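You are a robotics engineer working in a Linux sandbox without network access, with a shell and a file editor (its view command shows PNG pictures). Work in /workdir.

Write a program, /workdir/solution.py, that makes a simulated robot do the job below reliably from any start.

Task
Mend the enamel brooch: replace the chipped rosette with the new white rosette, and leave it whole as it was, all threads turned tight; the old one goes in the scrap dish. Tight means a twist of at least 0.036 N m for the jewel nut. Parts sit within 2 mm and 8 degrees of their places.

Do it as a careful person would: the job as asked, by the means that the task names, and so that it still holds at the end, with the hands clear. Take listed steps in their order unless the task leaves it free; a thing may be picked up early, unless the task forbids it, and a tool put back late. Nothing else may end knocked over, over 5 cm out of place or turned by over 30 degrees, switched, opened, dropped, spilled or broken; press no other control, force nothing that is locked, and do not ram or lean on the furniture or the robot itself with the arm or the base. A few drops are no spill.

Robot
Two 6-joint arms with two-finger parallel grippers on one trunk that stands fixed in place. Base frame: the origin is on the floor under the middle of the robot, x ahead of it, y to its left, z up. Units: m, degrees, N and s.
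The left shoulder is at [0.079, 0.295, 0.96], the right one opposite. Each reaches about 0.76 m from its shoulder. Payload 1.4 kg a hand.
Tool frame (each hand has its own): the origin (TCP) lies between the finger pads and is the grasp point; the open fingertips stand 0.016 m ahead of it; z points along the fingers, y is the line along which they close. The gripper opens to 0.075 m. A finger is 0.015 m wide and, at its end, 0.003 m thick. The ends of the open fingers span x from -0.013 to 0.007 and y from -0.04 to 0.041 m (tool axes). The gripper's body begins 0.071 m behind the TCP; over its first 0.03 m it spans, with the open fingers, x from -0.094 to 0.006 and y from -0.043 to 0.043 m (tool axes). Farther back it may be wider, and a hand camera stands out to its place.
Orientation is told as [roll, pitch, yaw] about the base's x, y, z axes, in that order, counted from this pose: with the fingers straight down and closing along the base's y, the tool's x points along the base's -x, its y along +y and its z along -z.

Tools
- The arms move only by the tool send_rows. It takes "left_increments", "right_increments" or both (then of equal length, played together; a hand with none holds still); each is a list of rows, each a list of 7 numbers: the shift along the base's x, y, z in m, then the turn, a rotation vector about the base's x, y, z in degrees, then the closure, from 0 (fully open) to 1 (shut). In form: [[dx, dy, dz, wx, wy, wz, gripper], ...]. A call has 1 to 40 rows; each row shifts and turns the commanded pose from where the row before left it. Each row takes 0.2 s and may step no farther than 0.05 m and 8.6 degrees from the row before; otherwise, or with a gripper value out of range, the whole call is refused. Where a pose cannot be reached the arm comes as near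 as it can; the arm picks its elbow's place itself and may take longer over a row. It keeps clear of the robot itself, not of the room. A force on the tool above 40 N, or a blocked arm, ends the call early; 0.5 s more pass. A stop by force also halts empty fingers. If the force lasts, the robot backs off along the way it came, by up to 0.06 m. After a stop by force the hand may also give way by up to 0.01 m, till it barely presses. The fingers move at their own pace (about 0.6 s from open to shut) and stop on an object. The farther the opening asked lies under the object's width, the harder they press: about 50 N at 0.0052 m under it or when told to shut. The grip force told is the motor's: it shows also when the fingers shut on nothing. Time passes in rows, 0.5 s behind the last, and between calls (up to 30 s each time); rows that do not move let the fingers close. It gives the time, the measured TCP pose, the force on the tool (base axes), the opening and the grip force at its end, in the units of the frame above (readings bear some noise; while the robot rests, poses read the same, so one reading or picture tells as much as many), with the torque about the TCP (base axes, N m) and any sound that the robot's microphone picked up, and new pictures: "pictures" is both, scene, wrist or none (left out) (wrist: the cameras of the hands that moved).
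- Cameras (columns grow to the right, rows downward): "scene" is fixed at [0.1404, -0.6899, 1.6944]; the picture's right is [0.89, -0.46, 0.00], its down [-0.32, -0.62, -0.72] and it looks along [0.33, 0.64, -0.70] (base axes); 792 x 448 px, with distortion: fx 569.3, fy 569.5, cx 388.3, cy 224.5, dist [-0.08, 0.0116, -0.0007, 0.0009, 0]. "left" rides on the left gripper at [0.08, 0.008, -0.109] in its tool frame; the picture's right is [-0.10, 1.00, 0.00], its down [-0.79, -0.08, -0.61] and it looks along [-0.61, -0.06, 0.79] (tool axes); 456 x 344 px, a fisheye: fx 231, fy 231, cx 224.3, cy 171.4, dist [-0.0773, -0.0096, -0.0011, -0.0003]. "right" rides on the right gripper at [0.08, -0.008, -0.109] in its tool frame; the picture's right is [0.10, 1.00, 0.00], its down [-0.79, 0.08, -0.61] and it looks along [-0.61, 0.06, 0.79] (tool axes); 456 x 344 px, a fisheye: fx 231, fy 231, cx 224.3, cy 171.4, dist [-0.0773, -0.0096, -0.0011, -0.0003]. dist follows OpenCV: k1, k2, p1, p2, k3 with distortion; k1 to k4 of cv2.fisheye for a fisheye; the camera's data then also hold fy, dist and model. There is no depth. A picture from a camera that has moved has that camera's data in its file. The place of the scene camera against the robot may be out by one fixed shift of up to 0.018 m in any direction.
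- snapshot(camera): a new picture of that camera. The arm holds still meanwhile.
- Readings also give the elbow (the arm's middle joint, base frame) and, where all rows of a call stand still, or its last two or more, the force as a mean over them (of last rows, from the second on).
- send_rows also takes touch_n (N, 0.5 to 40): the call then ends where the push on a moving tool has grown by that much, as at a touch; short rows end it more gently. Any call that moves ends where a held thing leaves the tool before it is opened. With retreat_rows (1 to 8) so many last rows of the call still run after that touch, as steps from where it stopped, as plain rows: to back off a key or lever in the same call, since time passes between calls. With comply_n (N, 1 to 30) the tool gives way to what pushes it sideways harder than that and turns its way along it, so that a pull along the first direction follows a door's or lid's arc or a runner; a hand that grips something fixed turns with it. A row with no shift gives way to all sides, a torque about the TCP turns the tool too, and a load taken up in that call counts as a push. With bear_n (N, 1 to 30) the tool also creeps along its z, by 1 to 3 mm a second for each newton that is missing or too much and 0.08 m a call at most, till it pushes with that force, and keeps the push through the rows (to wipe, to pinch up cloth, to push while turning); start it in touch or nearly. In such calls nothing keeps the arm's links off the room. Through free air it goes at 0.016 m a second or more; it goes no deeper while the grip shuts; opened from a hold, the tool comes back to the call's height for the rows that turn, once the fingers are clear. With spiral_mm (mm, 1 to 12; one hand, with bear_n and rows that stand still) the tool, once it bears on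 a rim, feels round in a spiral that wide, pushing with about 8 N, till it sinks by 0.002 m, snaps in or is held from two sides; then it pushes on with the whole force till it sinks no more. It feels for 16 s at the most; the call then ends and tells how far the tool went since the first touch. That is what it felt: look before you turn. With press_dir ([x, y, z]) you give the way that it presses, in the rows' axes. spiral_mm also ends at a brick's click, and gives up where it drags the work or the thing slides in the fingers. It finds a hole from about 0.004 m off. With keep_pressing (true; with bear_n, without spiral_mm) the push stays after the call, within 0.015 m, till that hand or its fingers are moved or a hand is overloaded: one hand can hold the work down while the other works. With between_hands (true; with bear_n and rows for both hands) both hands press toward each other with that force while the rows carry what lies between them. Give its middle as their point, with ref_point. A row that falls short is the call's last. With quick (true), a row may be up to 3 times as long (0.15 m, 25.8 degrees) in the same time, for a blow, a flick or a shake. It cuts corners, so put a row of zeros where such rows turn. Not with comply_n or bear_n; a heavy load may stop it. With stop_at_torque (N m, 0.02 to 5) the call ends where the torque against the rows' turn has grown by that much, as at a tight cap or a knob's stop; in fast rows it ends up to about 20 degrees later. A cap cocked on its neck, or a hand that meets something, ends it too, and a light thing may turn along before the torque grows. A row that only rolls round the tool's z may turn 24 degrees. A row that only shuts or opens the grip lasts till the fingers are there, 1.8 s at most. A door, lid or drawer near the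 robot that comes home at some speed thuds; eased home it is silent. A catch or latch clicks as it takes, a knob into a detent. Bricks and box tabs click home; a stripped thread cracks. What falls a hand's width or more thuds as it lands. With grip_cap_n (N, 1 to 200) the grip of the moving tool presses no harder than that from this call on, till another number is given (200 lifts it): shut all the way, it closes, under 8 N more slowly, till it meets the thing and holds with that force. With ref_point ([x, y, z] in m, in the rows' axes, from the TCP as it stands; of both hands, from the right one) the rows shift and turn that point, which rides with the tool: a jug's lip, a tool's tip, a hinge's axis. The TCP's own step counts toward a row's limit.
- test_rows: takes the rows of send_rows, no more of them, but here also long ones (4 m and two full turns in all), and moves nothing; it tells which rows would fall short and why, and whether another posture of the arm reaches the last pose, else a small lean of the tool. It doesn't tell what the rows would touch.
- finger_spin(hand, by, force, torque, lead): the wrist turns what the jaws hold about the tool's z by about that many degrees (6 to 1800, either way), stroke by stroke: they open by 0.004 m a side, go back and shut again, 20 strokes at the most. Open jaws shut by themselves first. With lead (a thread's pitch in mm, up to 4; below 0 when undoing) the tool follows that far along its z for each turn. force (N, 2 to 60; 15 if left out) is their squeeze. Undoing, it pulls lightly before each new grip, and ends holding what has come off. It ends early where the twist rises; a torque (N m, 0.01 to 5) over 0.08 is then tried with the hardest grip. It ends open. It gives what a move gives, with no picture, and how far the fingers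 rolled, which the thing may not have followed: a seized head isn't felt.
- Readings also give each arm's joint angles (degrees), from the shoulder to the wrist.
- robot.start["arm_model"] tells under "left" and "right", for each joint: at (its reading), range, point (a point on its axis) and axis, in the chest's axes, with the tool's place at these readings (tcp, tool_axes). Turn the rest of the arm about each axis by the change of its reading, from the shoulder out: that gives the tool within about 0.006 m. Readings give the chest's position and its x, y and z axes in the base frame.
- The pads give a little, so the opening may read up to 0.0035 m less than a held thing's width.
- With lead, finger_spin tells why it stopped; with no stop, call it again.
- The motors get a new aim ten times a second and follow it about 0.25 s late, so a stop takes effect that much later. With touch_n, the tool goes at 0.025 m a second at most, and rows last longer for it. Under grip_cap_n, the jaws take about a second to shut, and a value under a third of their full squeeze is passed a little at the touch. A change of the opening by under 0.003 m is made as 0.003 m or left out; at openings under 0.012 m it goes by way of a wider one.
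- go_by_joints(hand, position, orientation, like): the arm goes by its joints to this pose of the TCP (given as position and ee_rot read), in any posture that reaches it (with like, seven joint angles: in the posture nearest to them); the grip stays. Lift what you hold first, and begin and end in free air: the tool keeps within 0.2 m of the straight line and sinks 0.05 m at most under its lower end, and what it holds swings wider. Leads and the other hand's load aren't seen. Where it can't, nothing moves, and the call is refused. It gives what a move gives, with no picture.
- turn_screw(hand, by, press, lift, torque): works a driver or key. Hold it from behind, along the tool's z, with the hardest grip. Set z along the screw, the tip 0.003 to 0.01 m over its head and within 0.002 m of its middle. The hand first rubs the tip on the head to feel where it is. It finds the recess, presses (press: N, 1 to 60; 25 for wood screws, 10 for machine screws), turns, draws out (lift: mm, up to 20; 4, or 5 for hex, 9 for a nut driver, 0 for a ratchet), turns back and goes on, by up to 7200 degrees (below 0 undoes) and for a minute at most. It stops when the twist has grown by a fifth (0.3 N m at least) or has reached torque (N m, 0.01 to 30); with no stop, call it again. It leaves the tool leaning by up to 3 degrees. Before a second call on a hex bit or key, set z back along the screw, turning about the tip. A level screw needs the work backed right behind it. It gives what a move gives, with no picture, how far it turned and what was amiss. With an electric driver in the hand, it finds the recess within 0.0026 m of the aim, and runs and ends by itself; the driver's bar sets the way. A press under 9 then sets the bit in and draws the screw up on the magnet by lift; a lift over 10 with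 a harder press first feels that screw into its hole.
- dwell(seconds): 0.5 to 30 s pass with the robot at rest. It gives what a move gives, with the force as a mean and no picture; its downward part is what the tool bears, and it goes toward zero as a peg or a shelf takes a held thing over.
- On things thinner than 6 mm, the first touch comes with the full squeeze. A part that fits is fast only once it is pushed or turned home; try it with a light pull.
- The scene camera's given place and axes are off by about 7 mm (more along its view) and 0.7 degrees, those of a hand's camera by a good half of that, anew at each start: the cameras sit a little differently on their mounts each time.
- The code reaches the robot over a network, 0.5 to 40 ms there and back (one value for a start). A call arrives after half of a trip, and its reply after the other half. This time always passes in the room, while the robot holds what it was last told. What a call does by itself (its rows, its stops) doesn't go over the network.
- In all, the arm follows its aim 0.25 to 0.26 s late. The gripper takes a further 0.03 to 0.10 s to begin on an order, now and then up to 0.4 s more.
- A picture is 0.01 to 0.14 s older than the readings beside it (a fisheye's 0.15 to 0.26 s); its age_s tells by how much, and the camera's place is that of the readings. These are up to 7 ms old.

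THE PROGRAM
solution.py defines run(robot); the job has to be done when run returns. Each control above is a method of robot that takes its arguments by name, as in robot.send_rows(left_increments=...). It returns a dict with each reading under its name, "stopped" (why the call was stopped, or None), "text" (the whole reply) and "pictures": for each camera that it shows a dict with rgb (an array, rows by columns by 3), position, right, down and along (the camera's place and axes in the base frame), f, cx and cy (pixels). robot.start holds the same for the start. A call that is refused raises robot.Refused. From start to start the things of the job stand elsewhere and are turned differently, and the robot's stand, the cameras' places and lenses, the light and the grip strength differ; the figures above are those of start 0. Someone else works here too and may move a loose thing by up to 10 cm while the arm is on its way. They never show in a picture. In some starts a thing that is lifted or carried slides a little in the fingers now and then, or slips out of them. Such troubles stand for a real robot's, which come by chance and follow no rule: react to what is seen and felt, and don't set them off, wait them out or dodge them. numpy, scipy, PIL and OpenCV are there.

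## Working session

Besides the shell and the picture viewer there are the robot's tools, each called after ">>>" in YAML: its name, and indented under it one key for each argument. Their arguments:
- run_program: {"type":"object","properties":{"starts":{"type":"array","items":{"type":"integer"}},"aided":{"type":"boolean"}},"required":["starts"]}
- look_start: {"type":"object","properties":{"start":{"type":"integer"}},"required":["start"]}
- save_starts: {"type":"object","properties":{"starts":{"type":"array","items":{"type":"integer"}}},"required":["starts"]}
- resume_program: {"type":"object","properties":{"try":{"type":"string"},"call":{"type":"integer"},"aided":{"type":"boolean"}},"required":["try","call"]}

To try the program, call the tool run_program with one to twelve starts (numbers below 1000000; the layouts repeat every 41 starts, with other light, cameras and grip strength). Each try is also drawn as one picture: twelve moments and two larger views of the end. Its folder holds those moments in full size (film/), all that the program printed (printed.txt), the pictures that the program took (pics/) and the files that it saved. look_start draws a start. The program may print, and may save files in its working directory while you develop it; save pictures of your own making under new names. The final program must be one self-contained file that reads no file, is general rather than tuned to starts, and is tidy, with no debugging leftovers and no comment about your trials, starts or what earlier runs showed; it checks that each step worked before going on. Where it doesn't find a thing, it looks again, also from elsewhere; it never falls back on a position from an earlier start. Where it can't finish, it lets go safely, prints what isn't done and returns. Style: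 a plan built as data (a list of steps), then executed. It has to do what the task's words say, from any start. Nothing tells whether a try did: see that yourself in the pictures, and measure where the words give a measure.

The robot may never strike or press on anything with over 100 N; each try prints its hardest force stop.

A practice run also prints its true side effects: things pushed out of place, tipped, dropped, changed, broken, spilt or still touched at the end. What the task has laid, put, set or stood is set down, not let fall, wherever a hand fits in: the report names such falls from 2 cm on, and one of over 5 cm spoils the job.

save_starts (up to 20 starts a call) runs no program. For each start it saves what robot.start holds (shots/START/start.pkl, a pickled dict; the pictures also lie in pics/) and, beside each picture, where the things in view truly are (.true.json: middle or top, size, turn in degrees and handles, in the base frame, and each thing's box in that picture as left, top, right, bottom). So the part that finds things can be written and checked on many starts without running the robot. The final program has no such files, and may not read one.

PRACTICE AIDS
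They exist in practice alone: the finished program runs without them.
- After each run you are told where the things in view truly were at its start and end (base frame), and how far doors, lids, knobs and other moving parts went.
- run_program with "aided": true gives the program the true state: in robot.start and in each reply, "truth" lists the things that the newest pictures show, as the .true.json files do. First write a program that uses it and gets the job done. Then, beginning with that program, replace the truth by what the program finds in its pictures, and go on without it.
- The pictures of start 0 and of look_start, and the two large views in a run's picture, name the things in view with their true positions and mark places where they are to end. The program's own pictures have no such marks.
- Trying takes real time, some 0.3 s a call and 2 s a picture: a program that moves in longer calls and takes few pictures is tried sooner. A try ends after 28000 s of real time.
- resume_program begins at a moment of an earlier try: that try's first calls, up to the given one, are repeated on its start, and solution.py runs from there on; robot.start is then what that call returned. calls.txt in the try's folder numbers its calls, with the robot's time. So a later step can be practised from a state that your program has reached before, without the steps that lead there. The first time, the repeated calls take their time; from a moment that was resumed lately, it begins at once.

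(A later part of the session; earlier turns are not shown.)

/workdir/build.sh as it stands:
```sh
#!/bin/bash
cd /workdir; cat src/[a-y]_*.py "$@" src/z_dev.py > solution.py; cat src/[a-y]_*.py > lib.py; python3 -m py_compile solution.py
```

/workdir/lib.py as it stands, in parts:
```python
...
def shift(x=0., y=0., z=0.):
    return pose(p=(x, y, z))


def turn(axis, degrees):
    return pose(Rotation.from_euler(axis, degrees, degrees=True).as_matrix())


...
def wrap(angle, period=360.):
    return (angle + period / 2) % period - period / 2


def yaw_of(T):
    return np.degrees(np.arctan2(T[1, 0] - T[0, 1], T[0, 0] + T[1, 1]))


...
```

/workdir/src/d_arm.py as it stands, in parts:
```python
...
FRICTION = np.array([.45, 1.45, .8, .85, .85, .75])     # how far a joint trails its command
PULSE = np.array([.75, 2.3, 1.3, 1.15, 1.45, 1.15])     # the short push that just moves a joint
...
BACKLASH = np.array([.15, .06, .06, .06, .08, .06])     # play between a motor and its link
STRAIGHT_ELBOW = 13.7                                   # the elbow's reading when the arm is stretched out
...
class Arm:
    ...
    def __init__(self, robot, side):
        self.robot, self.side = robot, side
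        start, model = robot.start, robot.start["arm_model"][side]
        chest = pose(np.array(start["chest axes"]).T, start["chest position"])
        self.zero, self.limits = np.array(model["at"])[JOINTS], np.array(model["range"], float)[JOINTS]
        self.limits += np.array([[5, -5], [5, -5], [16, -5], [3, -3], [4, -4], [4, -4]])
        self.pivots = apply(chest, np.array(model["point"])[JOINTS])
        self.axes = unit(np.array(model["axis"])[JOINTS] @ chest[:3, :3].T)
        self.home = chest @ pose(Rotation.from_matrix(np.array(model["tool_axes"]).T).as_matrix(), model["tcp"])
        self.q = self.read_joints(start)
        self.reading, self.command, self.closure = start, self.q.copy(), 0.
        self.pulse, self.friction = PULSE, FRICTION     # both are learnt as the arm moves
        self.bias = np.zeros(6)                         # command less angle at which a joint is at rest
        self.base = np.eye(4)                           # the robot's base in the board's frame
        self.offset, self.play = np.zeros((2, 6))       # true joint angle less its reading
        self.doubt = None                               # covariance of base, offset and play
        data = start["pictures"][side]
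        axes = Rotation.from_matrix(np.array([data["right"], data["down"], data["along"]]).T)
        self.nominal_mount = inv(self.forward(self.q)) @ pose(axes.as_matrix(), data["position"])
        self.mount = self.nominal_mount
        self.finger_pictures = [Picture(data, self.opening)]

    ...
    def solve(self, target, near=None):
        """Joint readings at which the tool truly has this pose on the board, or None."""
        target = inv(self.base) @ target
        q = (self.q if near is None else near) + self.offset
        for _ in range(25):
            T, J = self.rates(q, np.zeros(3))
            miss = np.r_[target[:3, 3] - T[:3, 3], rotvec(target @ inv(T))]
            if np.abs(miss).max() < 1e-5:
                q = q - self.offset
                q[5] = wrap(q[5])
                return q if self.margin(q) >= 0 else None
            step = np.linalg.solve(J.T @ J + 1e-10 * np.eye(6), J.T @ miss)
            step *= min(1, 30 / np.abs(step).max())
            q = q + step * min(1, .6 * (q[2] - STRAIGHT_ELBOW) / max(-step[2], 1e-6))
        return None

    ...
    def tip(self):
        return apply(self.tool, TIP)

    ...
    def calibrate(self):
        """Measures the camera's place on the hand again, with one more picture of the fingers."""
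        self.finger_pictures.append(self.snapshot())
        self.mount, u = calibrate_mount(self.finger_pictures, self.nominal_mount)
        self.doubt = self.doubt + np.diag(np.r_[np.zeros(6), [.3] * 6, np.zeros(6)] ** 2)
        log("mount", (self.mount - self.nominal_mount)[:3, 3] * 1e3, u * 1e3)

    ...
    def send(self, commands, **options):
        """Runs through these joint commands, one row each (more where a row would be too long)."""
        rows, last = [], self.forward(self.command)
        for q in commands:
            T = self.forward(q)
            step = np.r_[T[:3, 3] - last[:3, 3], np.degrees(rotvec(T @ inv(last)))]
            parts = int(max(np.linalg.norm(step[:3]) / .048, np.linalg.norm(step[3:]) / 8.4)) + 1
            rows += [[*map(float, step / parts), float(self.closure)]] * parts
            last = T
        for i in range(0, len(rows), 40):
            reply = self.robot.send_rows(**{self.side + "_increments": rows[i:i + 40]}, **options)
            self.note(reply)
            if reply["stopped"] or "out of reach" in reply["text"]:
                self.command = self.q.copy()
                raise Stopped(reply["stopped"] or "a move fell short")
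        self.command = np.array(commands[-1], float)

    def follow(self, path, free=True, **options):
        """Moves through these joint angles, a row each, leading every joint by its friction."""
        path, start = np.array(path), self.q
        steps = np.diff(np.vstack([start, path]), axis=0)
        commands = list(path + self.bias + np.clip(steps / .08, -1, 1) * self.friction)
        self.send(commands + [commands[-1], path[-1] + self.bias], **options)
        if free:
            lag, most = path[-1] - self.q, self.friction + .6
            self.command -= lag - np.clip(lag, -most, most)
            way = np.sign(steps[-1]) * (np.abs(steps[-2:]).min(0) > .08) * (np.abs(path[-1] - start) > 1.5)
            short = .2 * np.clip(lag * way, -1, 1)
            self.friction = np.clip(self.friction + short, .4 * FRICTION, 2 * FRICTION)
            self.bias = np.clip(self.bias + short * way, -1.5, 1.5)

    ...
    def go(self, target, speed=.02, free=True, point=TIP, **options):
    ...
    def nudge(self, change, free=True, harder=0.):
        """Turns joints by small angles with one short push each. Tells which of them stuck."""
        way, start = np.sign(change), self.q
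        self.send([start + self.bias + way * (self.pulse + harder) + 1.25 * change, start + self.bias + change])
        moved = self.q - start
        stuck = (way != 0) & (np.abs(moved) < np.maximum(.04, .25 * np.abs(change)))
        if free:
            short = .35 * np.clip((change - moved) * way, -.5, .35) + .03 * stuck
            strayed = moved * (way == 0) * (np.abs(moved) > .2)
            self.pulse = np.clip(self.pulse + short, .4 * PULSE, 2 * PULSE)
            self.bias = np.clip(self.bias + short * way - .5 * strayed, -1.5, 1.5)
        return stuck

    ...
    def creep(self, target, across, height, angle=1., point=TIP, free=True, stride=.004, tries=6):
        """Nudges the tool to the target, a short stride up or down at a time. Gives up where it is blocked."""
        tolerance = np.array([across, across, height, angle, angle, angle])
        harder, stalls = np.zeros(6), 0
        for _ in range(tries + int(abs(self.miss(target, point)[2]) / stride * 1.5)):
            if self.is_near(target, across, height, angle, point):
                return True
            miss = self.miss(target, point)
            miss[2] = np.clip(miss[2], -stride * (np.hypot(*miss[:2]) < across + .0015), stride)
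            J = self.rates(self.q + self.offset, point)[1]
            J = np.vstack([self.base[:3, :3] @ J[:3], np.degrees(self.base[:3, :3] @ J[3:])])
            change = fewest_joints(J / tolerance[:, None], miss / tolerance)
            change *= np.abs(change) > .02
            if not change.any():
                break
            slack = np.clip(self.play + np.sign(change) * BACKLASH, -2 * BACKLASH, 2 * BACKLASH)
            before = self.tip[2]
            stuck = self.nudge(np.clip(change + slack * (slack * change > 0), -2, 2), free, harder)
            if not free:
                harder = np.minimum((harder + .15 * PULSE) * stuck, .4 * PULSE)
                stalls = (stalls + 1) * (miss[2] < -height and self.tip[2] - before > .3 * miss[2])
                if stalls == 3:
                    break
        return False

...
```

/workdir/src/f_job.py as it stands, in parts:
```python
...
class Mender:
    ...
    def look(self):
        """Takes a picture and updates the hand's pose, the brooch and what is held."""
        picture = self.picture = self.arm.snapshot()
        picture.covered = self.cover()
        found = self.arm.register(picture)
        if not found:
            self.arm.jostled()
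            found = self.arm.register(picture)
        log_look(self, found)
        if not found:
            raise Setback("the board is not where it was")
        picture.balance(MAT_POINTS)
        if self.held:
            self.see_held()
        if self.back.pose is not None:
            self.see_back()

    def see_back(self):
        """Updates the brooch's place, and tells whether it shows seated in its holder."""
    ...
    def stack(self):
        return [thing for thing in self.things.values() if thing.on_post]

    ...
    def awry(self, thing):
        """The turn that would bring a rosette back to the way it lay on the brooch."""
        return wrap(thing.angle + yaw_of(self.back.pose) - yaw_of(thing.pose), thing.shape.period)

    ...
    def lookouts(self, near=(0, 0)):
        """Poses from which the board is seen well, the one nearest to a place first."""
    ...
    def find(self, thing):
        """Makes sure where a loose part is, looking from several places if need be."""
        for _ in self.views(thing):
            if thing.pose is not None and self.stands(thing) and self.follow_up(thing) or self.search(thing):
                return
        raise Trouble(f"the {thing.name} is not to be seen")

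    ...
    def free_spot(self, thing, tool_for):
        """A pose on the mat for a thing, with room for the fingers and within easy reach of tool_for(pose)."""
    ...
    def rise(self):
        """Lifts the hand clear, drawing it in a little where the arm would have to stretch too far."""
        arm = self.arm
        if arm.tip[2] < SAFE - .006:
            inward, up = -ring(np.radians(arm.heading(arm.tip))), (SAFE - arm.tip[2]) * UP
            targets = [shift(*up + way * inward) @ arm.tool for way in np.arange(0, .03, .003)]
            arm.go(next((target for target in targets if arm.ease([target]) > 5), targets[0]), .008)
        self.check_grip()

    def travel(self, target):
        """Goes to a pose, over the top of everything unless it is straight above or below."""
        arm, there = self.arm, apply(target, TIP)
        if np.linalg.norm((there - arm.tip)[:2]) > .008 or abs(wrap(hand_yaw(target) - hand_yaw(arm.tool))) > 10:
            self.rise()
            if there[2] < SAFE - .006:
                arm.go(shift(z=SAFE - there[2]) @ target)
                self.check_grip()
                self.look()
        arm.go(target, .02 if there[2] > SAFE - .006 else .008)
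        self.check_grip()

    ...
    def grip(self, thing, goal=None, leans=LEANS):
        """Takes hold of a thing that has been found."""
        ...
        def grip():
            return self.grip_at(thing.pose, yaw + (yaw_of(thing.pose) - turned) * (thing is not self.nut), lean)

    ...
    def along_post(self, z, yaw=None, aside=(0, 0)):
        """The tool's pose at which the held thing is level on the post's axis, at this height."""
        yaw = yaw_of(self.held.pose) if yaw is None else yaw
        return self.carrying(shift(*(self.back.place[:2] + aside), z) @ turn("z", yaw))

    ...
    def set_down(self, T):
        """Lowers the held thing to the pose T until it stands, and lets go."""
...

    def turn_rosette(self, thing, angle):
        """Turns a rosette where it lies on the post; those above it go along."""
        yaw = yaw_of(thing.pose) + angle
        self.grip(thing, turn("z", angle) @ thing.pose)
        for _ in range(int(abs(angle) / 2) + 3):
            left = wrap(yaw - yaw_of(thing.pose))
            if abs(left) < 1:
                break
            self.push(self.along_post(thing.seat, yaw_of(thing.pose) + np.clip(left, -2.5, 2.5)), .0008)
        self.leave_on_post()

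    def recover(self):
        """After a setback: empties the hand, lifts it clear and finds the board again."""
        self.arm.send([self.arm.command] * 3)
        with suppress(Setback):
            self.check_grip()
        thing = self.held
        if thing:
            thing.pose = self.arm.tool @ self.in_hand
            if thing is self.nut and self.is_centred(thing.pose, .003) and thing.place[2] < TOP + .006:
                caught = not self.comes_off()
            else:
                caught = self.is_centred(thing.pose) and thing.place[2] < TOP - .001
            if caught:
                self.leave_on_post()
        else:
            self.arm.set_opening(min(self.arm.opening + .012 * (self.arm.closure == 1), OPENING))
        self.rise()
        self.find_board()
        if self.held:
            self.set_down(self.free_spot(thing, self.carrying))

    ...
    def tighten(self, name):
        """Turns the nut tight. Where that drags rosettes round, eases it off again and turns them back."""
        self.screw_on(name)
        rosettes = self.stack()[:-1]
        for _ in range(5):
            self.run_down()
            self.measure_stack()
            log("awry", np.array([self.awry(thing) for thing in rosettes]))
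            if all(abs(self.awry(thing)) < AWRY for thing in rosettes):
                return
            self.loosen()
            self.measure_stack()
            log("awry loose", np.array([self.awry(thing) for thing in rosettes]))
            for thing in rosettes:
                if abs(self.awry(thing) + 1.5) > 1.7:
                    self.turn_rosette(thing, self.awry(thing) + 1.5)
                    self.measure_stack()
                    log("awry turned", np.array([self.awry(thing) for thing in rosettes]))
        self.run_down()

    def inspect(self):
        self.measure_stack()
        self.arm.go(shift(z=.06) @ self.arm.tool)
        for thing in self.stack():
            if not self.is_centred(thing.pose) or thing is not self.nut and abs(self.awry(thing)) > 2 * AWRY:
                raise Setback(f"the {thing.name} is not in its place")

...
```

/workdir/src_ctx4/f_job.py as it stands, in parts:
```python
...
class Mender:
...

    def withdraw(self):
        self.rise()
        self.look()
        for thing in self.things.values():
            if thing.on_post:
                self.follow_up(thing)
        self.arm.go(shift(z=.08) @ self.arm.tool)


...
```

```bash
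cd /workdir; cat src/b_pic.py src/c_board.py src/e_parts.py
```

```text
# ---------------------------------------------------------------- pictures

class Picture:
    """A picture of a fisheye hand camera. `camera` is its pose in the board's frame, once known."""

    def __init__(self, data, opening):
        self.rgb = data["rgb"].astype(np.float32)
        self.focal = np.array([data["f"], data.get("fy", data["f"])])
        self.middle = np.array([data["cx"], data["cy"]])
        self.dist = np.asarray(data["dist"], float)
        self.opening = opening
        self.camera = None
        self.hidden = np.zeros(self.rgb.shape[:2], bool)      # by the hand
        self.covered = self.hidden                            # the board, by the things on it

    def _bend(self, t):
        k, t2 = self.dist, t * t
        return 1 + t2 * (k[0] + t2 * (k[1] + t2 * (k[2] + t2 * k[3])))

    def project(self, camera, points):
        c = apply(inv(camera), points)
        r = np.hypot(c[..., 0], c[..., 1]) + 1e-12
        t = np.arctan2(r, c[..., 2])
        bent = np.where(t < 1.5, t * self._bend(t), 9.)
        return c[..., :2] * (bent / r)[..., None] * self.focal + self.middle

    def rays(self, pixels):
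        m = (np.asarray(pixels, float) - self.middle) / self.focal
        d = np.hypot(m[..., 0], m[..., 1]) + 1e-12
        t = d
        for _ in range(12):
            t = np.minimum(d / self._bend(t), 1.5)
        return np.concatenate([m * (np.sin(t) / d)[..., None], np.cos(t)[..., None]], -1)

    def on_plane(self, camera, rays, z=0.):
        d = rays @ camera[:3, :3].T
        return camera[:2, 3] + d[..., :2] * ((camera[2, 3] - z) / np.maximum(-d[..., 2], 1e-3))[..., None]

    def sample(self, image, pixels, how=cv2.INTER_CUBIC):
        pixels = np.asarray(pixels, np.float32)
        return cv2.remap(image, pixels[..., 0], pixels[..., 1], how)

    def shows(self, pixels, covered=False):
        size = np.array(self.hidden.shape[::-1])
        ij = np.clip(np.round(pixels).astype(int), 0, size - 1)
        return ~(self.hidden | covered)[ij[..., 1], ij[..., 0]]

    def outline(self, camera, points):
        """Mask of the pixels that the convex body with these corners covers."""
        t = np.linspace(0, 1, 4)[:, None, None, None]
        points = (points[None, :, None] * t + points[None, None, :] * (1 - t)).reshape(-1, 3)
        mask = np.zeros(self.hidden.shape, np.uint8)
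        hull = cv2.convexHull(np.round(self.project(camera, points)).astype(np.int32))
        return cv2.fillConvexPoly(mask, hull, 1) > 0

    def hide_hand(self, mount, margin):
        """Marks the gripper and the dark rim of the lens as showing nothing of the scene."""
        v, u = np.indices(self.hidden.shape)
        mask = np.hypot(u - self.middle[0], v - self.middle[1]) > .98 * self.focal[0]
        mask |= v > self.project(mount, np.array([.008, 0, -.062]))[1]
        for side in (1, -1):
            for body in FINGER_BODIES:
                mask |= self.outline(mount, (body + [0, self.opening / 2, 0]) * [1, side, 1])
        self.hidden = grow(mask, margin)
        self.hidden[:4] = self.hidden[-4:] = self.hidden[:, :4] = self.hidden[:, -4:] = True

    def edge_normals(self, camera, points, outward, along):
        """Where these edge points lie in the picture, and the picture's direction across each edge."""
        uv = self.project(camera, points)
        n = unit((self.project(camera, points + 1e-4 * along) - uv)[:, ::-1] * [1, -1])
        side = ((self.project(camera, points + 1e-4 * outward) - uv) * n).sum(1)
        return uv, n * np.where(side < 0, -1, 1)[:, None]

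    def slopes(self, image, uv, n, reach):
        """The image's rise across each edge, at half-pixel steps up to `reach` pixels to either side."""
        s = np.arange(-reach - 1.5, reach + 1.51, .5)
        across, along = n[:, None] * s[None, :, None], n[:, ::-1] * [1, -1]
        profile = sum(self.sample(image, (uv + k * along)[:, None] + across) for k in (-.8, 0, .8)) / 3
        return s[2:-2], profile[:, 4:] - profile[:, :-4]

    def jacobian(self, camera, points, n):
        """How far the points move along n (pixels) when the camera is moved by a small twist."""
        uv = self.project(camera, points)
        g = np.stack([((self.project(camera, points + 1e-6 * e) - uv) * n).sum(1) for e in np.eye(3)], 1) / 1e-6
        return -np.hstack([g, np.cross(points, g)])

    def balance(self, grey_points):
        """Takes out the colour cast and evens the brightness, by points that are known to be grey."""
        pixels = self.project(self.camera, grey_points)
        pixels = pixels[self.shows(pixels, self.covered)]
        if len(pixels) > 10:
            grey = np.median(self.sample(self.rgb, pixels[None])[0], 0)
            self.rgb = self.rgb * (np.sqrt(100 * grey.mean()) / grey).astype(np.float32)

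    def warmth(self):
        """Near 0 for what is grey or white, over 0.2 for wood and gold."""
        soft = cv2.GaussianBlur(self.rgb, (0, 0), .8)
        return (soft[..., 0] - soft[..., 2]) / (soft[..., 0] + soft[..., 2] + 10)


def grow(mask, pixels):
    kernel = cv2.getStructuringElement(cv2.MORPH_ELLIPSE, (2 * pixels + 1,) * 2)
    return cv2.dilate(mask.astype(np.uint8), kernel) > 0


def peaks(steps, slopes):
    """Place and height of the steepest rise in each row; the height is 0 where there is no peak."""
    rows, k = np.arange(len(slopes)), np.argmax(slopes[:, 1:-1], 1) + 1
    a, b, c = slopes[rows, k - 1], slopes[rows, k], slopes[rows, k + 1]
    place = steps[k] + .25 * np.clip((a - c) / np.minimum(a - 2 * b + c, -1e-6), -2, 2)
    return place, np.where((b >= a) & (b >= c), b, 0)


def robust_step(A, r, weights, scale, prior, pull):
    """Solves A x = r without heeding outliers, against the prior (x + pull)' prior (x + pull)."""
    x = np.zeros(A.shape[1])
    for _ in range(6):
        w = weights / (1 + ((r - A @ x) / scale) ** 2)
        H = A.T @ (A * w[:, None])
        x = np.linalg.solve(H + prior, A.T @ (w * r) - prior @ pull)
    return x, H


# ---------------------------------------------------------------- the camera's place on the hand

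# One finger in the tool's frame, with y counted from its gripping face.
FINGER_BODIES = [
    np.array([[.0065, 0, .0154], [.0065, .003, .0154], [-.006, 0, .0154], [.0055, .0078, -.010],
              [.0055, 0, -.010], [-.027, 0, -.010]]),
    np.array([[.0055, .0078, -.010], [.0055, 0, -.010], [-.027, 0, -.010], [.0055, .034, -.072],
              [.0055, 0, -.072], [-.09, 0, -.072]])]


def finger_edges(opening):
    """Points on the outline of both fingers, with the outward and the lengthwise direction."""
    z, t = np.linspace(.0124, -.0306, 22), np.linspace(0, 1, 16)
    back = np.c_[0 * z + .0055, np.interp(z, [-.0306, -.0102, .0124], [.01607, .0076, .00358]), z]
    face = np.c_[-.0065 - .03 * t, np.interp(t, [0, .35, 1], [-.0002, -.0003, .0008]), .0139 - .036 * t]
    points = np.vstack([back, face, [.0064, .0013, .0154]]) + [0, opening / 2, 0]
    outward = np.repeat([[0, 1., 0], [0, -1, 0], [1, 0, 0]], [22, 16, 1], 0)
    along = np.repeat([[0, .3, -1], [-.6, 0, -.72], [0, 1, 0]], [22, 16, 1], 0)
    return [np.vstack([a, a * [1, -1, 1]]) for a in (points, outward, along)]


def calibrate_mount(pictures, nominal):
    """The camera's pose in the tool's frame, from the outline of the fingers, and its uncertainty."""
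    def contrast(picture, mount, reach):
        points, outward, along = finger_edges(picture.opening)
        uv, n = picture.edge_normals(mount, points, outward, along)
        steps, slopes = picture.slopes(picture.rgb, uv, n, reach)
        return picture.jacobian(mount, points, n), steps, np.linalg.norm(slopes, axis=2)

    line = np.arange(-.013, .0131, .001)
    shifts = np.stack(np.meshgrid(line, line, line), -1).reshape(-1, 3)
    score = -.5 * (shifts ** 2).sum(1) / .0035 ** 2
    for picture in pictures:
        A, steps, slopes = contrast(picture, nominal, 22)
        edge = np.tanh(slopes / 25) - np.tanh(np.roll(slopes, 6, 1) / 25)
        k = np.clip(np.round((shifts @ A[:, :3].T - steps[0]) * 2).astype(int), 0, len(steps) - 1)
        score += edge[np.arange(len(A)), k].sum(1)
    mount = shift(*shifts[np.argmax(score)]) @ nominal
    prior = np.diag([1 / .0035 ** 2] * 3 + [1 / .005 ** 2] * 3) * .5 ** 2
    for reach, scale in ((4, 1.5), (3, .8), (2, .5), (2, .3), (2, .3)):
        found = [contrast(picture, mount, reach) for picture in pictures]
        r, height = np.hstack([peaks(steps, slopes) for _, steps, slopes in found])
        weights = (height > 9) * height ** 2 / (height ** 2 + 25 ** 2)
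        x, H = robust_step(np.vstack([f[0] for f in found]), r, weights, scale, prior, untwist(mount @ inv(nominal)))
        mount = twist(x) @ mount
    return mount, .5 * np.sqrt(np.trace(np.linalg.inv(H + prior)[:3, :3]))


# ---------------------------------------------------------------- the board

MAT = np.array([.104, .244])            # half sizes of the grey mat
BOARD = np.array([.1093, .2497])        # half sizes of the wooden board under it
MAT_THICKNESS = .0013
PEGS = np.array([[-.04, .17], [.05, .095], [.05, .17], [-.04, .095]])
PEG_RADIUS, PEG_HEIGHT = .012, .008
BLOCK, BLOCK_HEIGHT = .024, .024        # half size and height of the block that holds the brooch
MAT_POINTS = np.array([[x, y, 0] for x in np.linspace(-.09, .09, 7) for y in np.linspace(-.22, .22, 15)])
BENCH_HEIGHTS = (.76, .72, .80, .68, .84)

# Colour mixes in which the edges of the mat, the board, a peg and the block are clean steps.
EDGE_MIXES = np.array([[1, 0, -.55], [0, -1, 0], [1, 0, -1], [1, 0, -1]], np.float32)
EDGE_WEIGHTS = np.array([1, 1, 2, 1.5])
EDGE_BLUR = np.array([-.45, .3, .2, .1])    # pixels by which blur shifts these edges


def board_edges(eye):
    """Points on the board's edges as seen from `eye`: place, rising side, direction and kind."""
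    found = []

    def line(a, b, rising, kind, count):
        t = (np.arange(count)[:, None] + .5) / count
        a, b = np.array(a, float), np.array(b, float)
        found.append((a + t * (b - a), np.tile(rising, (count, 1)), np.tile(unit(b - a), (count, 1)), [kind] * count))

    for s in (1, -1):
        for (x, y), kind in ((MAT, 0), (BOARD, 1)):
            for a, b, rising, count in (((s * x, -y), (s * x, y), (s, 0), 80), ((-x, s * y), (x, s * y), (0, s), 34)):
                beyond = np.dot(eye[:2] - a, rising) > 0
                if not (kind and beyond):
                    z = -MAT_THICKNESS * (kind or beyond)
                    line((*a, z), (*b, z), (*rising, 0), kind, count)
        if s * eye[0] > .06:
            line((s * BLOCK, -.022, 0), (s * BLOCK, .022, 0), (-s, 0, 0), 3, 20)
        if s * eye[1] > .06:
            line((-.022, s * BLOCK, 0), (.022, s * BLOCK, 0), (0, -s, 0), 3, 20)
    for peg in PEGS:
        away = np.arctan2(peg[1] - eye[1], peg[0] - eye[0])
        for angles, z in ((np.linspace(-1.4, 1.4, 16), PEG_HEIGHT), (np.pi + np.linspace(-1.3, 1.3, 6), 0)):
            u = ring(away + angles)
            found.append((np.r_[peg, z] + PEG_RADIUS * u, -u, np.cross(UP, u), [2] * len(u)))
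    return [np.concatenate(column) for column in zip(*found)]


def track_board(picture, camera, guess, spread):
    """Refines the camera's pose on the board's edges, given a guess and its covariance.

    Returns the pose, its information matrix and the share of the edge points that agree with it.
    """
    images = [picture.rgb @ mix for mix in EDGE_MIXES]
    noise = .6
    prior = np.linalg.inv(spread) * noise ** 2
    for reach, scale in ((7, 3), (5, 1.5), (3, 1), (2, .6), (2, .35), (1.5, .25)):
        points, rising, along, kind = board_edges(camera[:3, 3])
        uv, n = picture.edge_normals(camera, points, rising, along)
        seen = picture.shows(uv, picture.covered) & ((kind != 1) | (reach < 4))
        r, height = np.zeros((2, len(uv)))
        for k in np.unique(kind[seen]):
            these = seen & (kind == k)
            r[these], height[these] = peaks(*picture.slopes(images[k], uv[these], n[these], reach))
        r -= EDGE_BLUR[kind]
        good = height > np.where(kind == 3, 8, 12)
        if good.sum() < 25:
            return guess, np.zeros((6, 6)), 0.
        A = picture.jacobian(camera, points[good], n[good])
        x, H = robust_step(A, r[good], EDGE_WEIGHTS[kind[good]], scale, prior, untwist(camera @ inv(guess)))
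        camera = twist(x) @ camera
    agree = np.zeros(len(uv), bool)
    agree[good] = np.abs(r[good] - A @ x) < .7
    on_pegs = agree[seen & (kind == 2)]
    return camera, H / noise ** 2, min(agree[seen].mean(), on_pegs.mean() + .2 if len(on_pegs) > 15 else 1)


def pull_to_mat(picture, guess, start):
    """Draws a rough camera pose (`start` metres off) onto the mat's border and the pegs."""
    warmth = cv2.GaussianBlur(np.clip(picture.warmth(), 0, .28), (0, 0), .7)
    border = (warmth < .14) & grow(warmth >= .14, 1) & ~picture.hidden
    uv = np.argwhere(border)[:, ::-1].astype(float)
    n = unit(np.stack([cv2.Sobel(warmth, cv2.CV_32F, *d)[border] for d in ((1, 0), (0, 1))], 1))
    rays, beside = picture.rays(uv), picture.rays(uv + n)
    sides, half = np.array([[-1., 0], [1, 0], [0, -1], [0, 1]]), np.repeat(MAT, 2)
    at_eye = np.eye(6)
    at_eye[:3, 3:] = -np.cross(np.eye(3), guess[:3, 3]).T
    prior = at_eye.T @ np.diag([1 / .02 ** 2] * 3 + [1 / .08 ** 2] * 3) @ at_eye
    camera = guess
    for tolerance in np.geomspace(start, .002, 10):
        at = picture.on_plane(camera, rays)
        step = picture.on_plane(camera, beside) - at
        facing, k = unit(step), np.argmax(step @ sides.T, 1)
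        rising = sides[k]
        off = (at * rising).sum(1) - half[k]
        good = ((facing * rising).sum(1) > .9) & (np.abs(off) < 2 * tolerance)
        good &= (np.abs(at) < MAT + 2 * tolerance).all(1) & (np.linalg.norm(step, axis=1) < .008)
        points = np.c_[at - off[:, None] * rising, 0 * off]
        radial = picture.on_plane(camera, rays, PEG_HEIGHT / 2)[:, None] - PEGS[:3]
        miss = np.linalg.norm(radial + unit(facing)[:, None] * PEG_RADIUS, axis=2)
        j = np.argmin(miss, 1)
        on_peg = (miss.min(1) < 2 * tolerance + .003) & ~good
        points[on_peg] = np.c_[PEGS[j] - facing * PEG_RADIUS, 0 * off + PEG_HEIGHT / 2][on_peg]
        rising = np.where(on_peg[:, None], facing, rising)
        off = np.where(on_peg, np.maximum(miss.min(1) - .002, 0), off)
        good |= on_peg
        if good.sum() < 30:
            break
        rising = np.c_[rising, 0 * off][good]
        q, across = picture.edge_normals(camera, points[good], rising, np.cross(UP, rising))
        A, w = picture.jacobian(camera, points[good], across), 1 / (1 + (off[good] / tolerance) ** 2) ** 2
        r = ((uv[good] - q) * across).sum(1)
        x, _ = robust_step(A, r, w, 1e3, prior * (tolerance / .001) ** 2, untwist(camera @ inv(guess)))
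        camera = twist(x) @ camera
    return camera


def board_guesses(picture, camera):
    """Likely poses of the board in the frame in which the camera's pose is given, the best first."""
    cell, band = .006, .024
    grey = np.where(picture.warmth() < .14, 1., -1.).astype(np.float32) * ~picture.hidden
    x, y = np.meshgrid(np.arange(-.1, 1.1, cell), np.arange(-.8, .8, cell), indexing="ij")
    u = np.stack(np.meshgrid(*[np.arange(-50, 51) * cell] * 2, indexing="ij"), -1)
    found = []
    for height in BENCH_HEIGHTS:
        top = picture.sample(grey, picture.project(camera, np.stack([x, y, 0 * x + height], -1)), cv2.INTER_LINEAR)
        for yaw in range(-90, 90, 5):
            outside = (np.abs(u @ turn("z", yaw)[:2, :2]) - MAT).max(-1)
            template = np.select([outside < -band, outside < 0, outside < band], [.3, 1, -1.3], 0).astype(np.float32)
            score = cv2.filter2D(top, -1, template, borderType=cv2.BORDER_CONSTANT)
            best = np.unravel_index(np.argmax(score), score.shape)
            found.append((score[best] * (1 - abs(height - BENCH_HEIGHTS[0])), x[best], y[best], height, yaw))
    found.sort(reverse=True)
    return [shift(*f[1:4]) @ turn("z", f[4] + flip) for f in found[:6] for flip in (0, 180)]


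# ---------------------------------------------------------------- what the things look like

GREY, WOOD = (.33, .33, .33), (.41, .34, .25)       # shares of red, green and blue
CELL = .002
GRID = np.stack(np.meshgrid(np.arange(-.2, .14, CELL), np.arange(-.35, .35, CELL), indexing="ij"), -1)


def top_view(picture, image, z, covered):
    """An image as seen from above on the plane at height z, and which of its cells truly show."""
    pixels = picture.project(picture.camera, np.dstack([GRID, np.full(GRID.shape[:2], z)]))
    return picture.sample(image, pixels, cv2.INTER_LINEAR), picture.shows(pixels, covered).astype(np.float32)


def mean_over(region, top, seen):
    """The mean of what shows in this region round each cell, and the share of the region that shows."""
    region = region.astype(np.float32) / region.sum()
    total, share = (cv2.filter2D(a, -1, region, borderType=cv2.BORDER_CONSTANT) for a in (top * seen, seen))
    return total / np.maximum(share, .05), share


def patch(half):
    return np.stack(np.meshgrid(*[np.arange(-int(half / CELL), int(half / CELL) + 1) * CELL] * 2, indexing="ij"), -1)


class Shape:
    """A thing with an outline. Its frame has the origin under its middle."""

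    radius = height = face = 0.         # `face` is the height of its coloured surface
    period = 360.                       # the turn after which it looks the same
    mix = (1, 0, -1)                    # a colour mix that rises across its outline
    tint, least_tint = mix, 0           # a colour mix in which it stands out from other things
    colour = GREY

    def edges(self, eye):
        """Points of the outline, the direction in which the colour mix rises, and the edge's direction."""
        raise NotImplementedError

    def corners(self):
        rim = 1.05 * self.radius * ring(np.arange(10) * np.pi / 5)
        return np.vstack([rim, rim + self.height * UP])

    def fit(self, picture, guess, sigma, covered, reach=4):
        """Refines a pose on the outline. Gives the pose and the share of the edge points that agree."""
        image, T, swell = picture.rgb @ np.array(self.mix, np.float32), guess, 0.
        prior = np.diag(1 / np.r_[sigma[:3], np.radians(sigma[3:]), .4] ** 2) * .5 ** 2
        for reach, scale in ((reach, reach / 2), (3, 1), (2, .6), (2, .4), (1.5, .3)):
            camera = inv(T) @ picture.camera
            points, rising, along = self.edges(camera[:3, 3])
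            uv, n = picture.edge_normals(camera, points, rising, along)
            seen = picture.shows(uv, covered)
            if seen.sum() < 8:
                return guess, 0.
            r, rise = peaks(*picture.slopes(image, uv[seen] + swell * n[seen], n[seen], reach))
            good = rise > 10
            A = np.c_[-picture.jacobian(camera, points[seen], n[seen]), np.ones(len(r))]
            weights = good * rise ** 2 / (rise ** 2 + 20 ** 2)
            x, _ = robust_step(A, r, weights, scale, prior, np.r_[untwist(inv(guess) @ T), swell])
            T, swell = T @ twist(x[:6]), swell + x[6]
        agree = good & (np.abs(r - A @ x) < .8) & (abs(swell) < 1.2)
        picture.dbg = (uv[seen], n[seen], r, agree, swell)
        return T, agree.sum() / max(seen.sum(), .4 * len(seen))

    def fit_any_turn(self, picture, guess, sigma, covered):
        turns = np.array([0, .25, -.25, .5]) * self.period if self.period < 360 else [0]
        fits = [self.fit(picture, guess @ turn("z", angle), sigma, covered, 5) for angle in turns]
        return max(fits, key=lambda found: found[1])

    def has_colour(self, picture, T):
        """Whether what shows inside the outline is more like this thing than like wood or the mat."""
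        points = self.edges(apply(inv(T), picture.camera[:3, 3]))[0]
        points[:, :2] *= 1 - .0025 / self.radius
        pixels = picture.project(picture.camera, apply(T, points))
        rgb = picture.sample(picture.rgb, pixels[None])[0][picture.shows(pixels)].sum(0)
        own, wood, grey = np.linalg.norm(rgb / (rgb.sum() + 1) - np.array([self.colour, WOOD, GREY]), axis=1)
        return own < wood and own < grey + .04

    def likely_places(self, picture, covered, count=5):
        """Rays from the camera toward the spots that have most nearly this thing's colour and size."""
        top, seen = top_view(picture, picture.rgb @ np.array(self.tint, np.float32), self.face + .004, covered)
        r = np.linalg.norm(patch(self.radius + .012), axis=-1)
        inside, share = mean_over(r < .9 * self.radius, top, seen)
        score = (inside - mean_over((r > self.radius + .002) & (r < self.radius + .011), top, seen)[0]) * (share > .6)
        for _ in range(count):
            best = np.unravel_index(np.argmax(score), score.shape)
            if score[best] > self.least_tint:
                yield np.r_[GRID[best], self.face + .004] - picture.camera[:3, 3]
            score[np.linalg.norm(GRID - GRID[best], axis=-1) < self.radius + .004] = 0


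class Rosette(Shape):
    height, face, least_tint = .0056, .0037, 15

    def __init__(self, radius, petals, mix, tint, colour):
        self.radius, self.petals, self.period = radius, petals, 360 / petals
        self.mix, self.tint, self.colour = mix, tint, colour
        self.middle = radius / (1 + np.sin(np.pi / petals))     # of the round end of a petal

    def edges(self, eye):
        petal, angle = np.meshgrid(np.arange(self.petals) * 2 * np.pi / self.petals, np.linspace(-1.35, 1.35, 9))
        u = ring((petal + angle).ravel())
        points = self.middle * ring(petal.ravel()) + (self.radius - self.middle - .0006) * u + self.face * UP
        return points, -u, np.cross(UP, u)


class Nut(Shape):
    """The nut, told by its red jewel."""

    radius, height, face = .007, .0125, .009
    mix, tint, least_tint, colour = (1, -1.8, .6), (1, -1.3, 0), 35, (.58, .21, .21)
    circles = np.array([[.0059, .0077], [.0034, .0125]])        # radius and height

    def edges(self, eye):
        u = ring(np.arange(28) * np.pi / 14)
        rings = self.circles[:, :1, None] * u + self.circles[:, 1:, None] * UP
        shadow = eye + (rings - eye) * eye[2] / (eye[2] - rings[..., 2:])
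        return rings[np.argmax((shadow * u).sum(-1), 0), np.arange(len(u))], -u, np.cross(UP, u)


class Back(Shape):
    """The brooch's back, told by its two leaves. Its origin is where the first rosette lies."""

    mix = (-.6, 1, -.4)
    leaf = np.array([[-.0155, .005], [-.0252, .0063], [-.0343, .0147], [-.0393, .0276], [-.0257, .0267],
                     [-.0142, .0208], [-.0105, .0125]])

    def edges(self, eye):
        t = np.linspace(.15, .85, 5)[:, None, None]
        a, b = self.leaf[:-1], self.leaf[1:]
        points = np.c_[(a + t * (b - a)).reshape(-1, 2), np.full(5 * len(a), -.001)]
        along = np.c_[np.tile(unit(b - a), (5, 1)), np.zeros(5 * len(a))]
        return [np.vstack([v, v * [1, -1, 1]]) for v in (points, np.cross(along, UP), along)]

    def corners(self):
        half = np.c_[np.vstack([self.leaf, [[.006, .016], [.016, .006]]]), np.zeros(len(self.leaf) + 2)]
        return np.vstack([half, half * [1, -1, 1]])


class Dish(Shape):
    half, height, floor = np.array([.05, .055]), .018, .004

    def corners(self):
        return np.array([[x * self.half[0], y * self.half[1], z]
                         for x in (-1, 1) for y in (-1, 1) for z in (0, self.height)])

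    def find(self, picture, covered):
        """The likeliest pose of the shiny dish, whose rim is busy and whose floor is plain, and its score."""
        grey = np.log(cv2.GaussianBlur(picture.rgb[..., 1], (0, 0), .6) + 20)
        top, seen = top_view(picture, grey, .009, grow(picture.warmth() > .2, 2) & ~covered)
        seen, bare = (cv2.erode(a, np.ones((3, 3))) for a in (seen, top_view(picture, grey, .009, covered)[1]))
        slope = [cv2.Sobel(top, cv2.CV_32F, *d) / 8 * bare for d in ((0, 1), (1, 0))]
        busy = np.minimum(np.hypot(*slope), .08)
        best = (0, None)
        for yaw in range(-90, 90, 6):
            axes = turn("z", yaw)[:2, :2]
            u = patch(.08) @ axes
            floor, share = mean_over((np.abs(u) < self.half - .018).all(-1), busy, seen)
            score = (share > .4) * 1.
            for k in (0, 1):
                across = np.minimum(np.abs(slope[0] * axes[0, k] + slope[1] * axes[1, k]), .08).astype(np.float32)
                for s in (1, -1):
                    side = (np.abs(s * u[..., k] - self.half[k] + .003) < .0045) & (np.abs(u[..., 1 - k]) < .043)
                    rim, share = mean_over(side, across, seen)
                    score *= np.where(share > .3, np.maximum(rim - floor, 0), .006) ** .25
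            cell = np.unravel_index(np.argmax(score), score.shape)
            best = max(best, (score[cell], shift(*GRID[cell]) @ turn("z", yaw)), key=lambda b: b[0])
        return best[1], best[0]


WHITE = Rosette(.029, 8, (0, .2, .8), (0, .2, .8), GREY)
PINK = Rosette(.0219, 6, (.5, -1, .5), (.3, -1, .7), (.49, .21, .3))
YELLOW = Rosette(.0148, 6, (0, 1, -1), (-.3, 1, -.9), (.49, .4, .11))
NUT, BACK, DISH = Nut(), Back(), Dish()
```

```bash
cd /workdir; cp -r src src_ctx6; python3 - <<'E'
import re
p='src/d_arm.py'; s=open(p).read()
def rep(a,b):
    global s
    assert s.count(a)==1,(s.count(a),a)
    s=s.replace(a,b)
rep('''            rows += [[*map(float, step / parts), float(self.closure)]] * parts
            last = T
''','''            for _ in range(parts):
                row = np.round(step / parts + self.unsent, 4)
                self.unsent = self.unsent + step / parts - row
                rows.append([*map(float, row), self.closure])
            last = T
''')
rep('''                self.command = self.q.copy()
                raise Stopped''','''                self.command, self.unsent = self.q.copy(), np.zeros(6)
                raise Stopped''')
rep('''        self.pulse, self.friction = PULSE, FRICTION     # both''','''        self.unsent = np.zeros(6)                       # what is left over, as rows count in four decimals
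        self.pulse, self.friction = PULSE, FRICTION     # both''')
rep('''            lag, most = path[-1] - self.q, self.friction + .6
            self.command -= lag - np.clip(lag, -most, most)
''','''            lag = path[-1] - self.q
''')
rep("self.bias = np.clip(self.bias + short * way, -1.5, 1.5)","self.bias = np.clip(self.bias + short * way, -2.5, 2.5)")
rep("self.bias = np.clip(self.bias + short * way - .5 * strayed, -1.5, 1.5)","self.bias = np.clip(self.bias + short * way - .5 * strayed, -2.5, 2.5)")
rep('''            slack = np.clip(self.play + np.sign(change) * BACKLASH, -2 * BACKLASH, 2 * BACKLASH)
            before = self.tip[2]
            stuck = self.nudge(np.clip(change + slack * (slack * change > 0), -2, 2), free, harder)
''','''            change *= min(1, 2 / np.abs(change).max())
            slack = np.clip(self.play + np.sign(change) * BACKLASH, -2 * BACKLASH, 2 * BACKLASH)
            before = self.tip[2]
            stuck = self.nudge(change + slack * (slack * change > 0), free, harder)
''')
rep('''        q = (self.q if near is None else near) + self.offset
        for _ in range(25):''','''        q = (self.q if near is None else near) + self.offset
        q[2] = max(q[2], STRAIGHT_ELBOW + 15)
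        for _ in range(25):''')
open(p,'w').write(s)

p='src/f_job.py'; s=open(p).read()
rep('''        yaw = yaw_of(self.held.pose) if yaw is None else yaw
''','''        yaw = yaw_of(self.arm.tool @ self.in_hand) if yaw is None else yaw
''')
rep('''    def turn_rosette(self, thing, angle):
        """Turns a rosette where it lies on the post; those above it go along."""
        yaw = yaw_of(thing.pose) + angle
        self.grip(thing, turn("z", angle) @ thing.pose)
        for _ in range(int(abs(angle) / 2) + 3):
            left = wrap(yaw - yaw_of(thing.pose))
            if abs(left) < 1:
''','''    def turn_rosette(self, thing, lead):
        """Turns a rosette on the post to `lead` degrees short of its place; those above it go along."""
        angle = self.awry(thing) + lead
        self.grip(thing, turn("z", angle) @ thing.pose)
        for _ in range(int(abs(angle) / 2) + 5):
            left = self.awry(thing) + lead
            if abs(left) < 1:
''')
rep("self.turn_rosette(thing, self.awry(thing) + 1.5)","self.turn_rosette(thing, 1.5)")
rep('''        arm = self.arm
        arm.go(max(self.lookouts(), key=lambda target: target[2, 3], default=arm.tool))
        arm.calibrate()
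''','''        arm = self.arm
        self.withdraw()
        arm.calibrate()
''')
rep('''        self.arm.go(shift(z=.06) @ self.arm.tool)
''','''        self.withdraw()
''')
rep('''    def travel(self, target):''','''    def withdraw(self):
        """Takes the lifted hand to the highest lookout."""
        self.arm.go(max(self.lookouts(), key=lambda target: target[2, 3], default=self.arm.tool))

    def travel(self, target):''')
open(p,'w').write(s)
E
cat t7.py; grep -n "Setback" runs/027_*/dev.txt | cut -c1-150 | awk -F: '{print $1, $3, $4}' | sort | uniq -c
```

```text
import pickle,sys,numpy as np,traceback,glob
import lib
from lib import *
lib.log=lambda *a:None
np.set_printoptions(precision=2,suppress=True,linewidth=200)
class R:
    class Refused(Exception):pass
    def send_rows(s,**k): raise StopIteration
for n in sorted(int(p.split('/')[1]) for p in glob.glob('shots/*/start.pkl')):
    r=R(); r.start=pickle.load(open(f'shots/{n}/start.pkl','rb'))
    m=Mender(r)
    try: m.choose_arm(); print(n,'done')
    except StopIteration:
        tb=traceback.extract_tb(sys.exc_info()[2]); print(n,'moves',tb[1].line, r.start['left_position'],r.start['right_position'],r.start['left_joint angles'])
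    except Trouble as e:
        tb=traceback.extract_tb(sys.exc_info()[2]); print(n,'FAIL',tb[1].line, r.start['left_position'],r.start['right_position'],r.start['left_joint angles'])
      6 runs/027_start0/dev.txt Setback  the place is out of the arm's reach
      1 runs/027_start10/dev.txt Setback  a move fell short
      1 runs/027_start13/dev.txt Setback  the fingers missed the jewel nut
      6 runs/027_start13/dev.txt Setback  the hand does not get to its place
      6 runs/027_start16/dev.txt Setback  the fingers missed the jewel nut
      6 runs/027_start19/dev.txt Setback  the fingers missed the jewel nut
      2 runs/027_start2/dev.txt Setback  the place is out of the arm's reach
      1 runs/027_start24/dev.txt Setback  a move fell short
      7 runs/027_start24/dev.txt Setback  the hand does not get to its place
      6 runs/027_start7/dev.txt Setback  the jewel nut is not where it was
```

```bash
cd /workdir; python3 - <<'E'
p='src/f_job.py'; s=open(p).read()
def rep(a,b):
    global s
    assert s.count(a)==1,(s.count(a),a)
    s=s.replace(a,b)
rep('''        if self.held:
            self.set_down(self.free_spot(thing, self.carrying))

''','''        if self.held:
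            self.set_down(self.free_spot(thing, self.carrying))
        elif self.stack():
            self.find(self.stack()[-1])

''')
rep('''"""After a setback: empties the hand, lifts it clear and finds the board again."""''','''"""After a setback: empties the hand, lifts it clear, and finds the board and the top of the stack again."""''')
open(p,'w').write(s)
E
./build.sh
```

```text
(no output)
```

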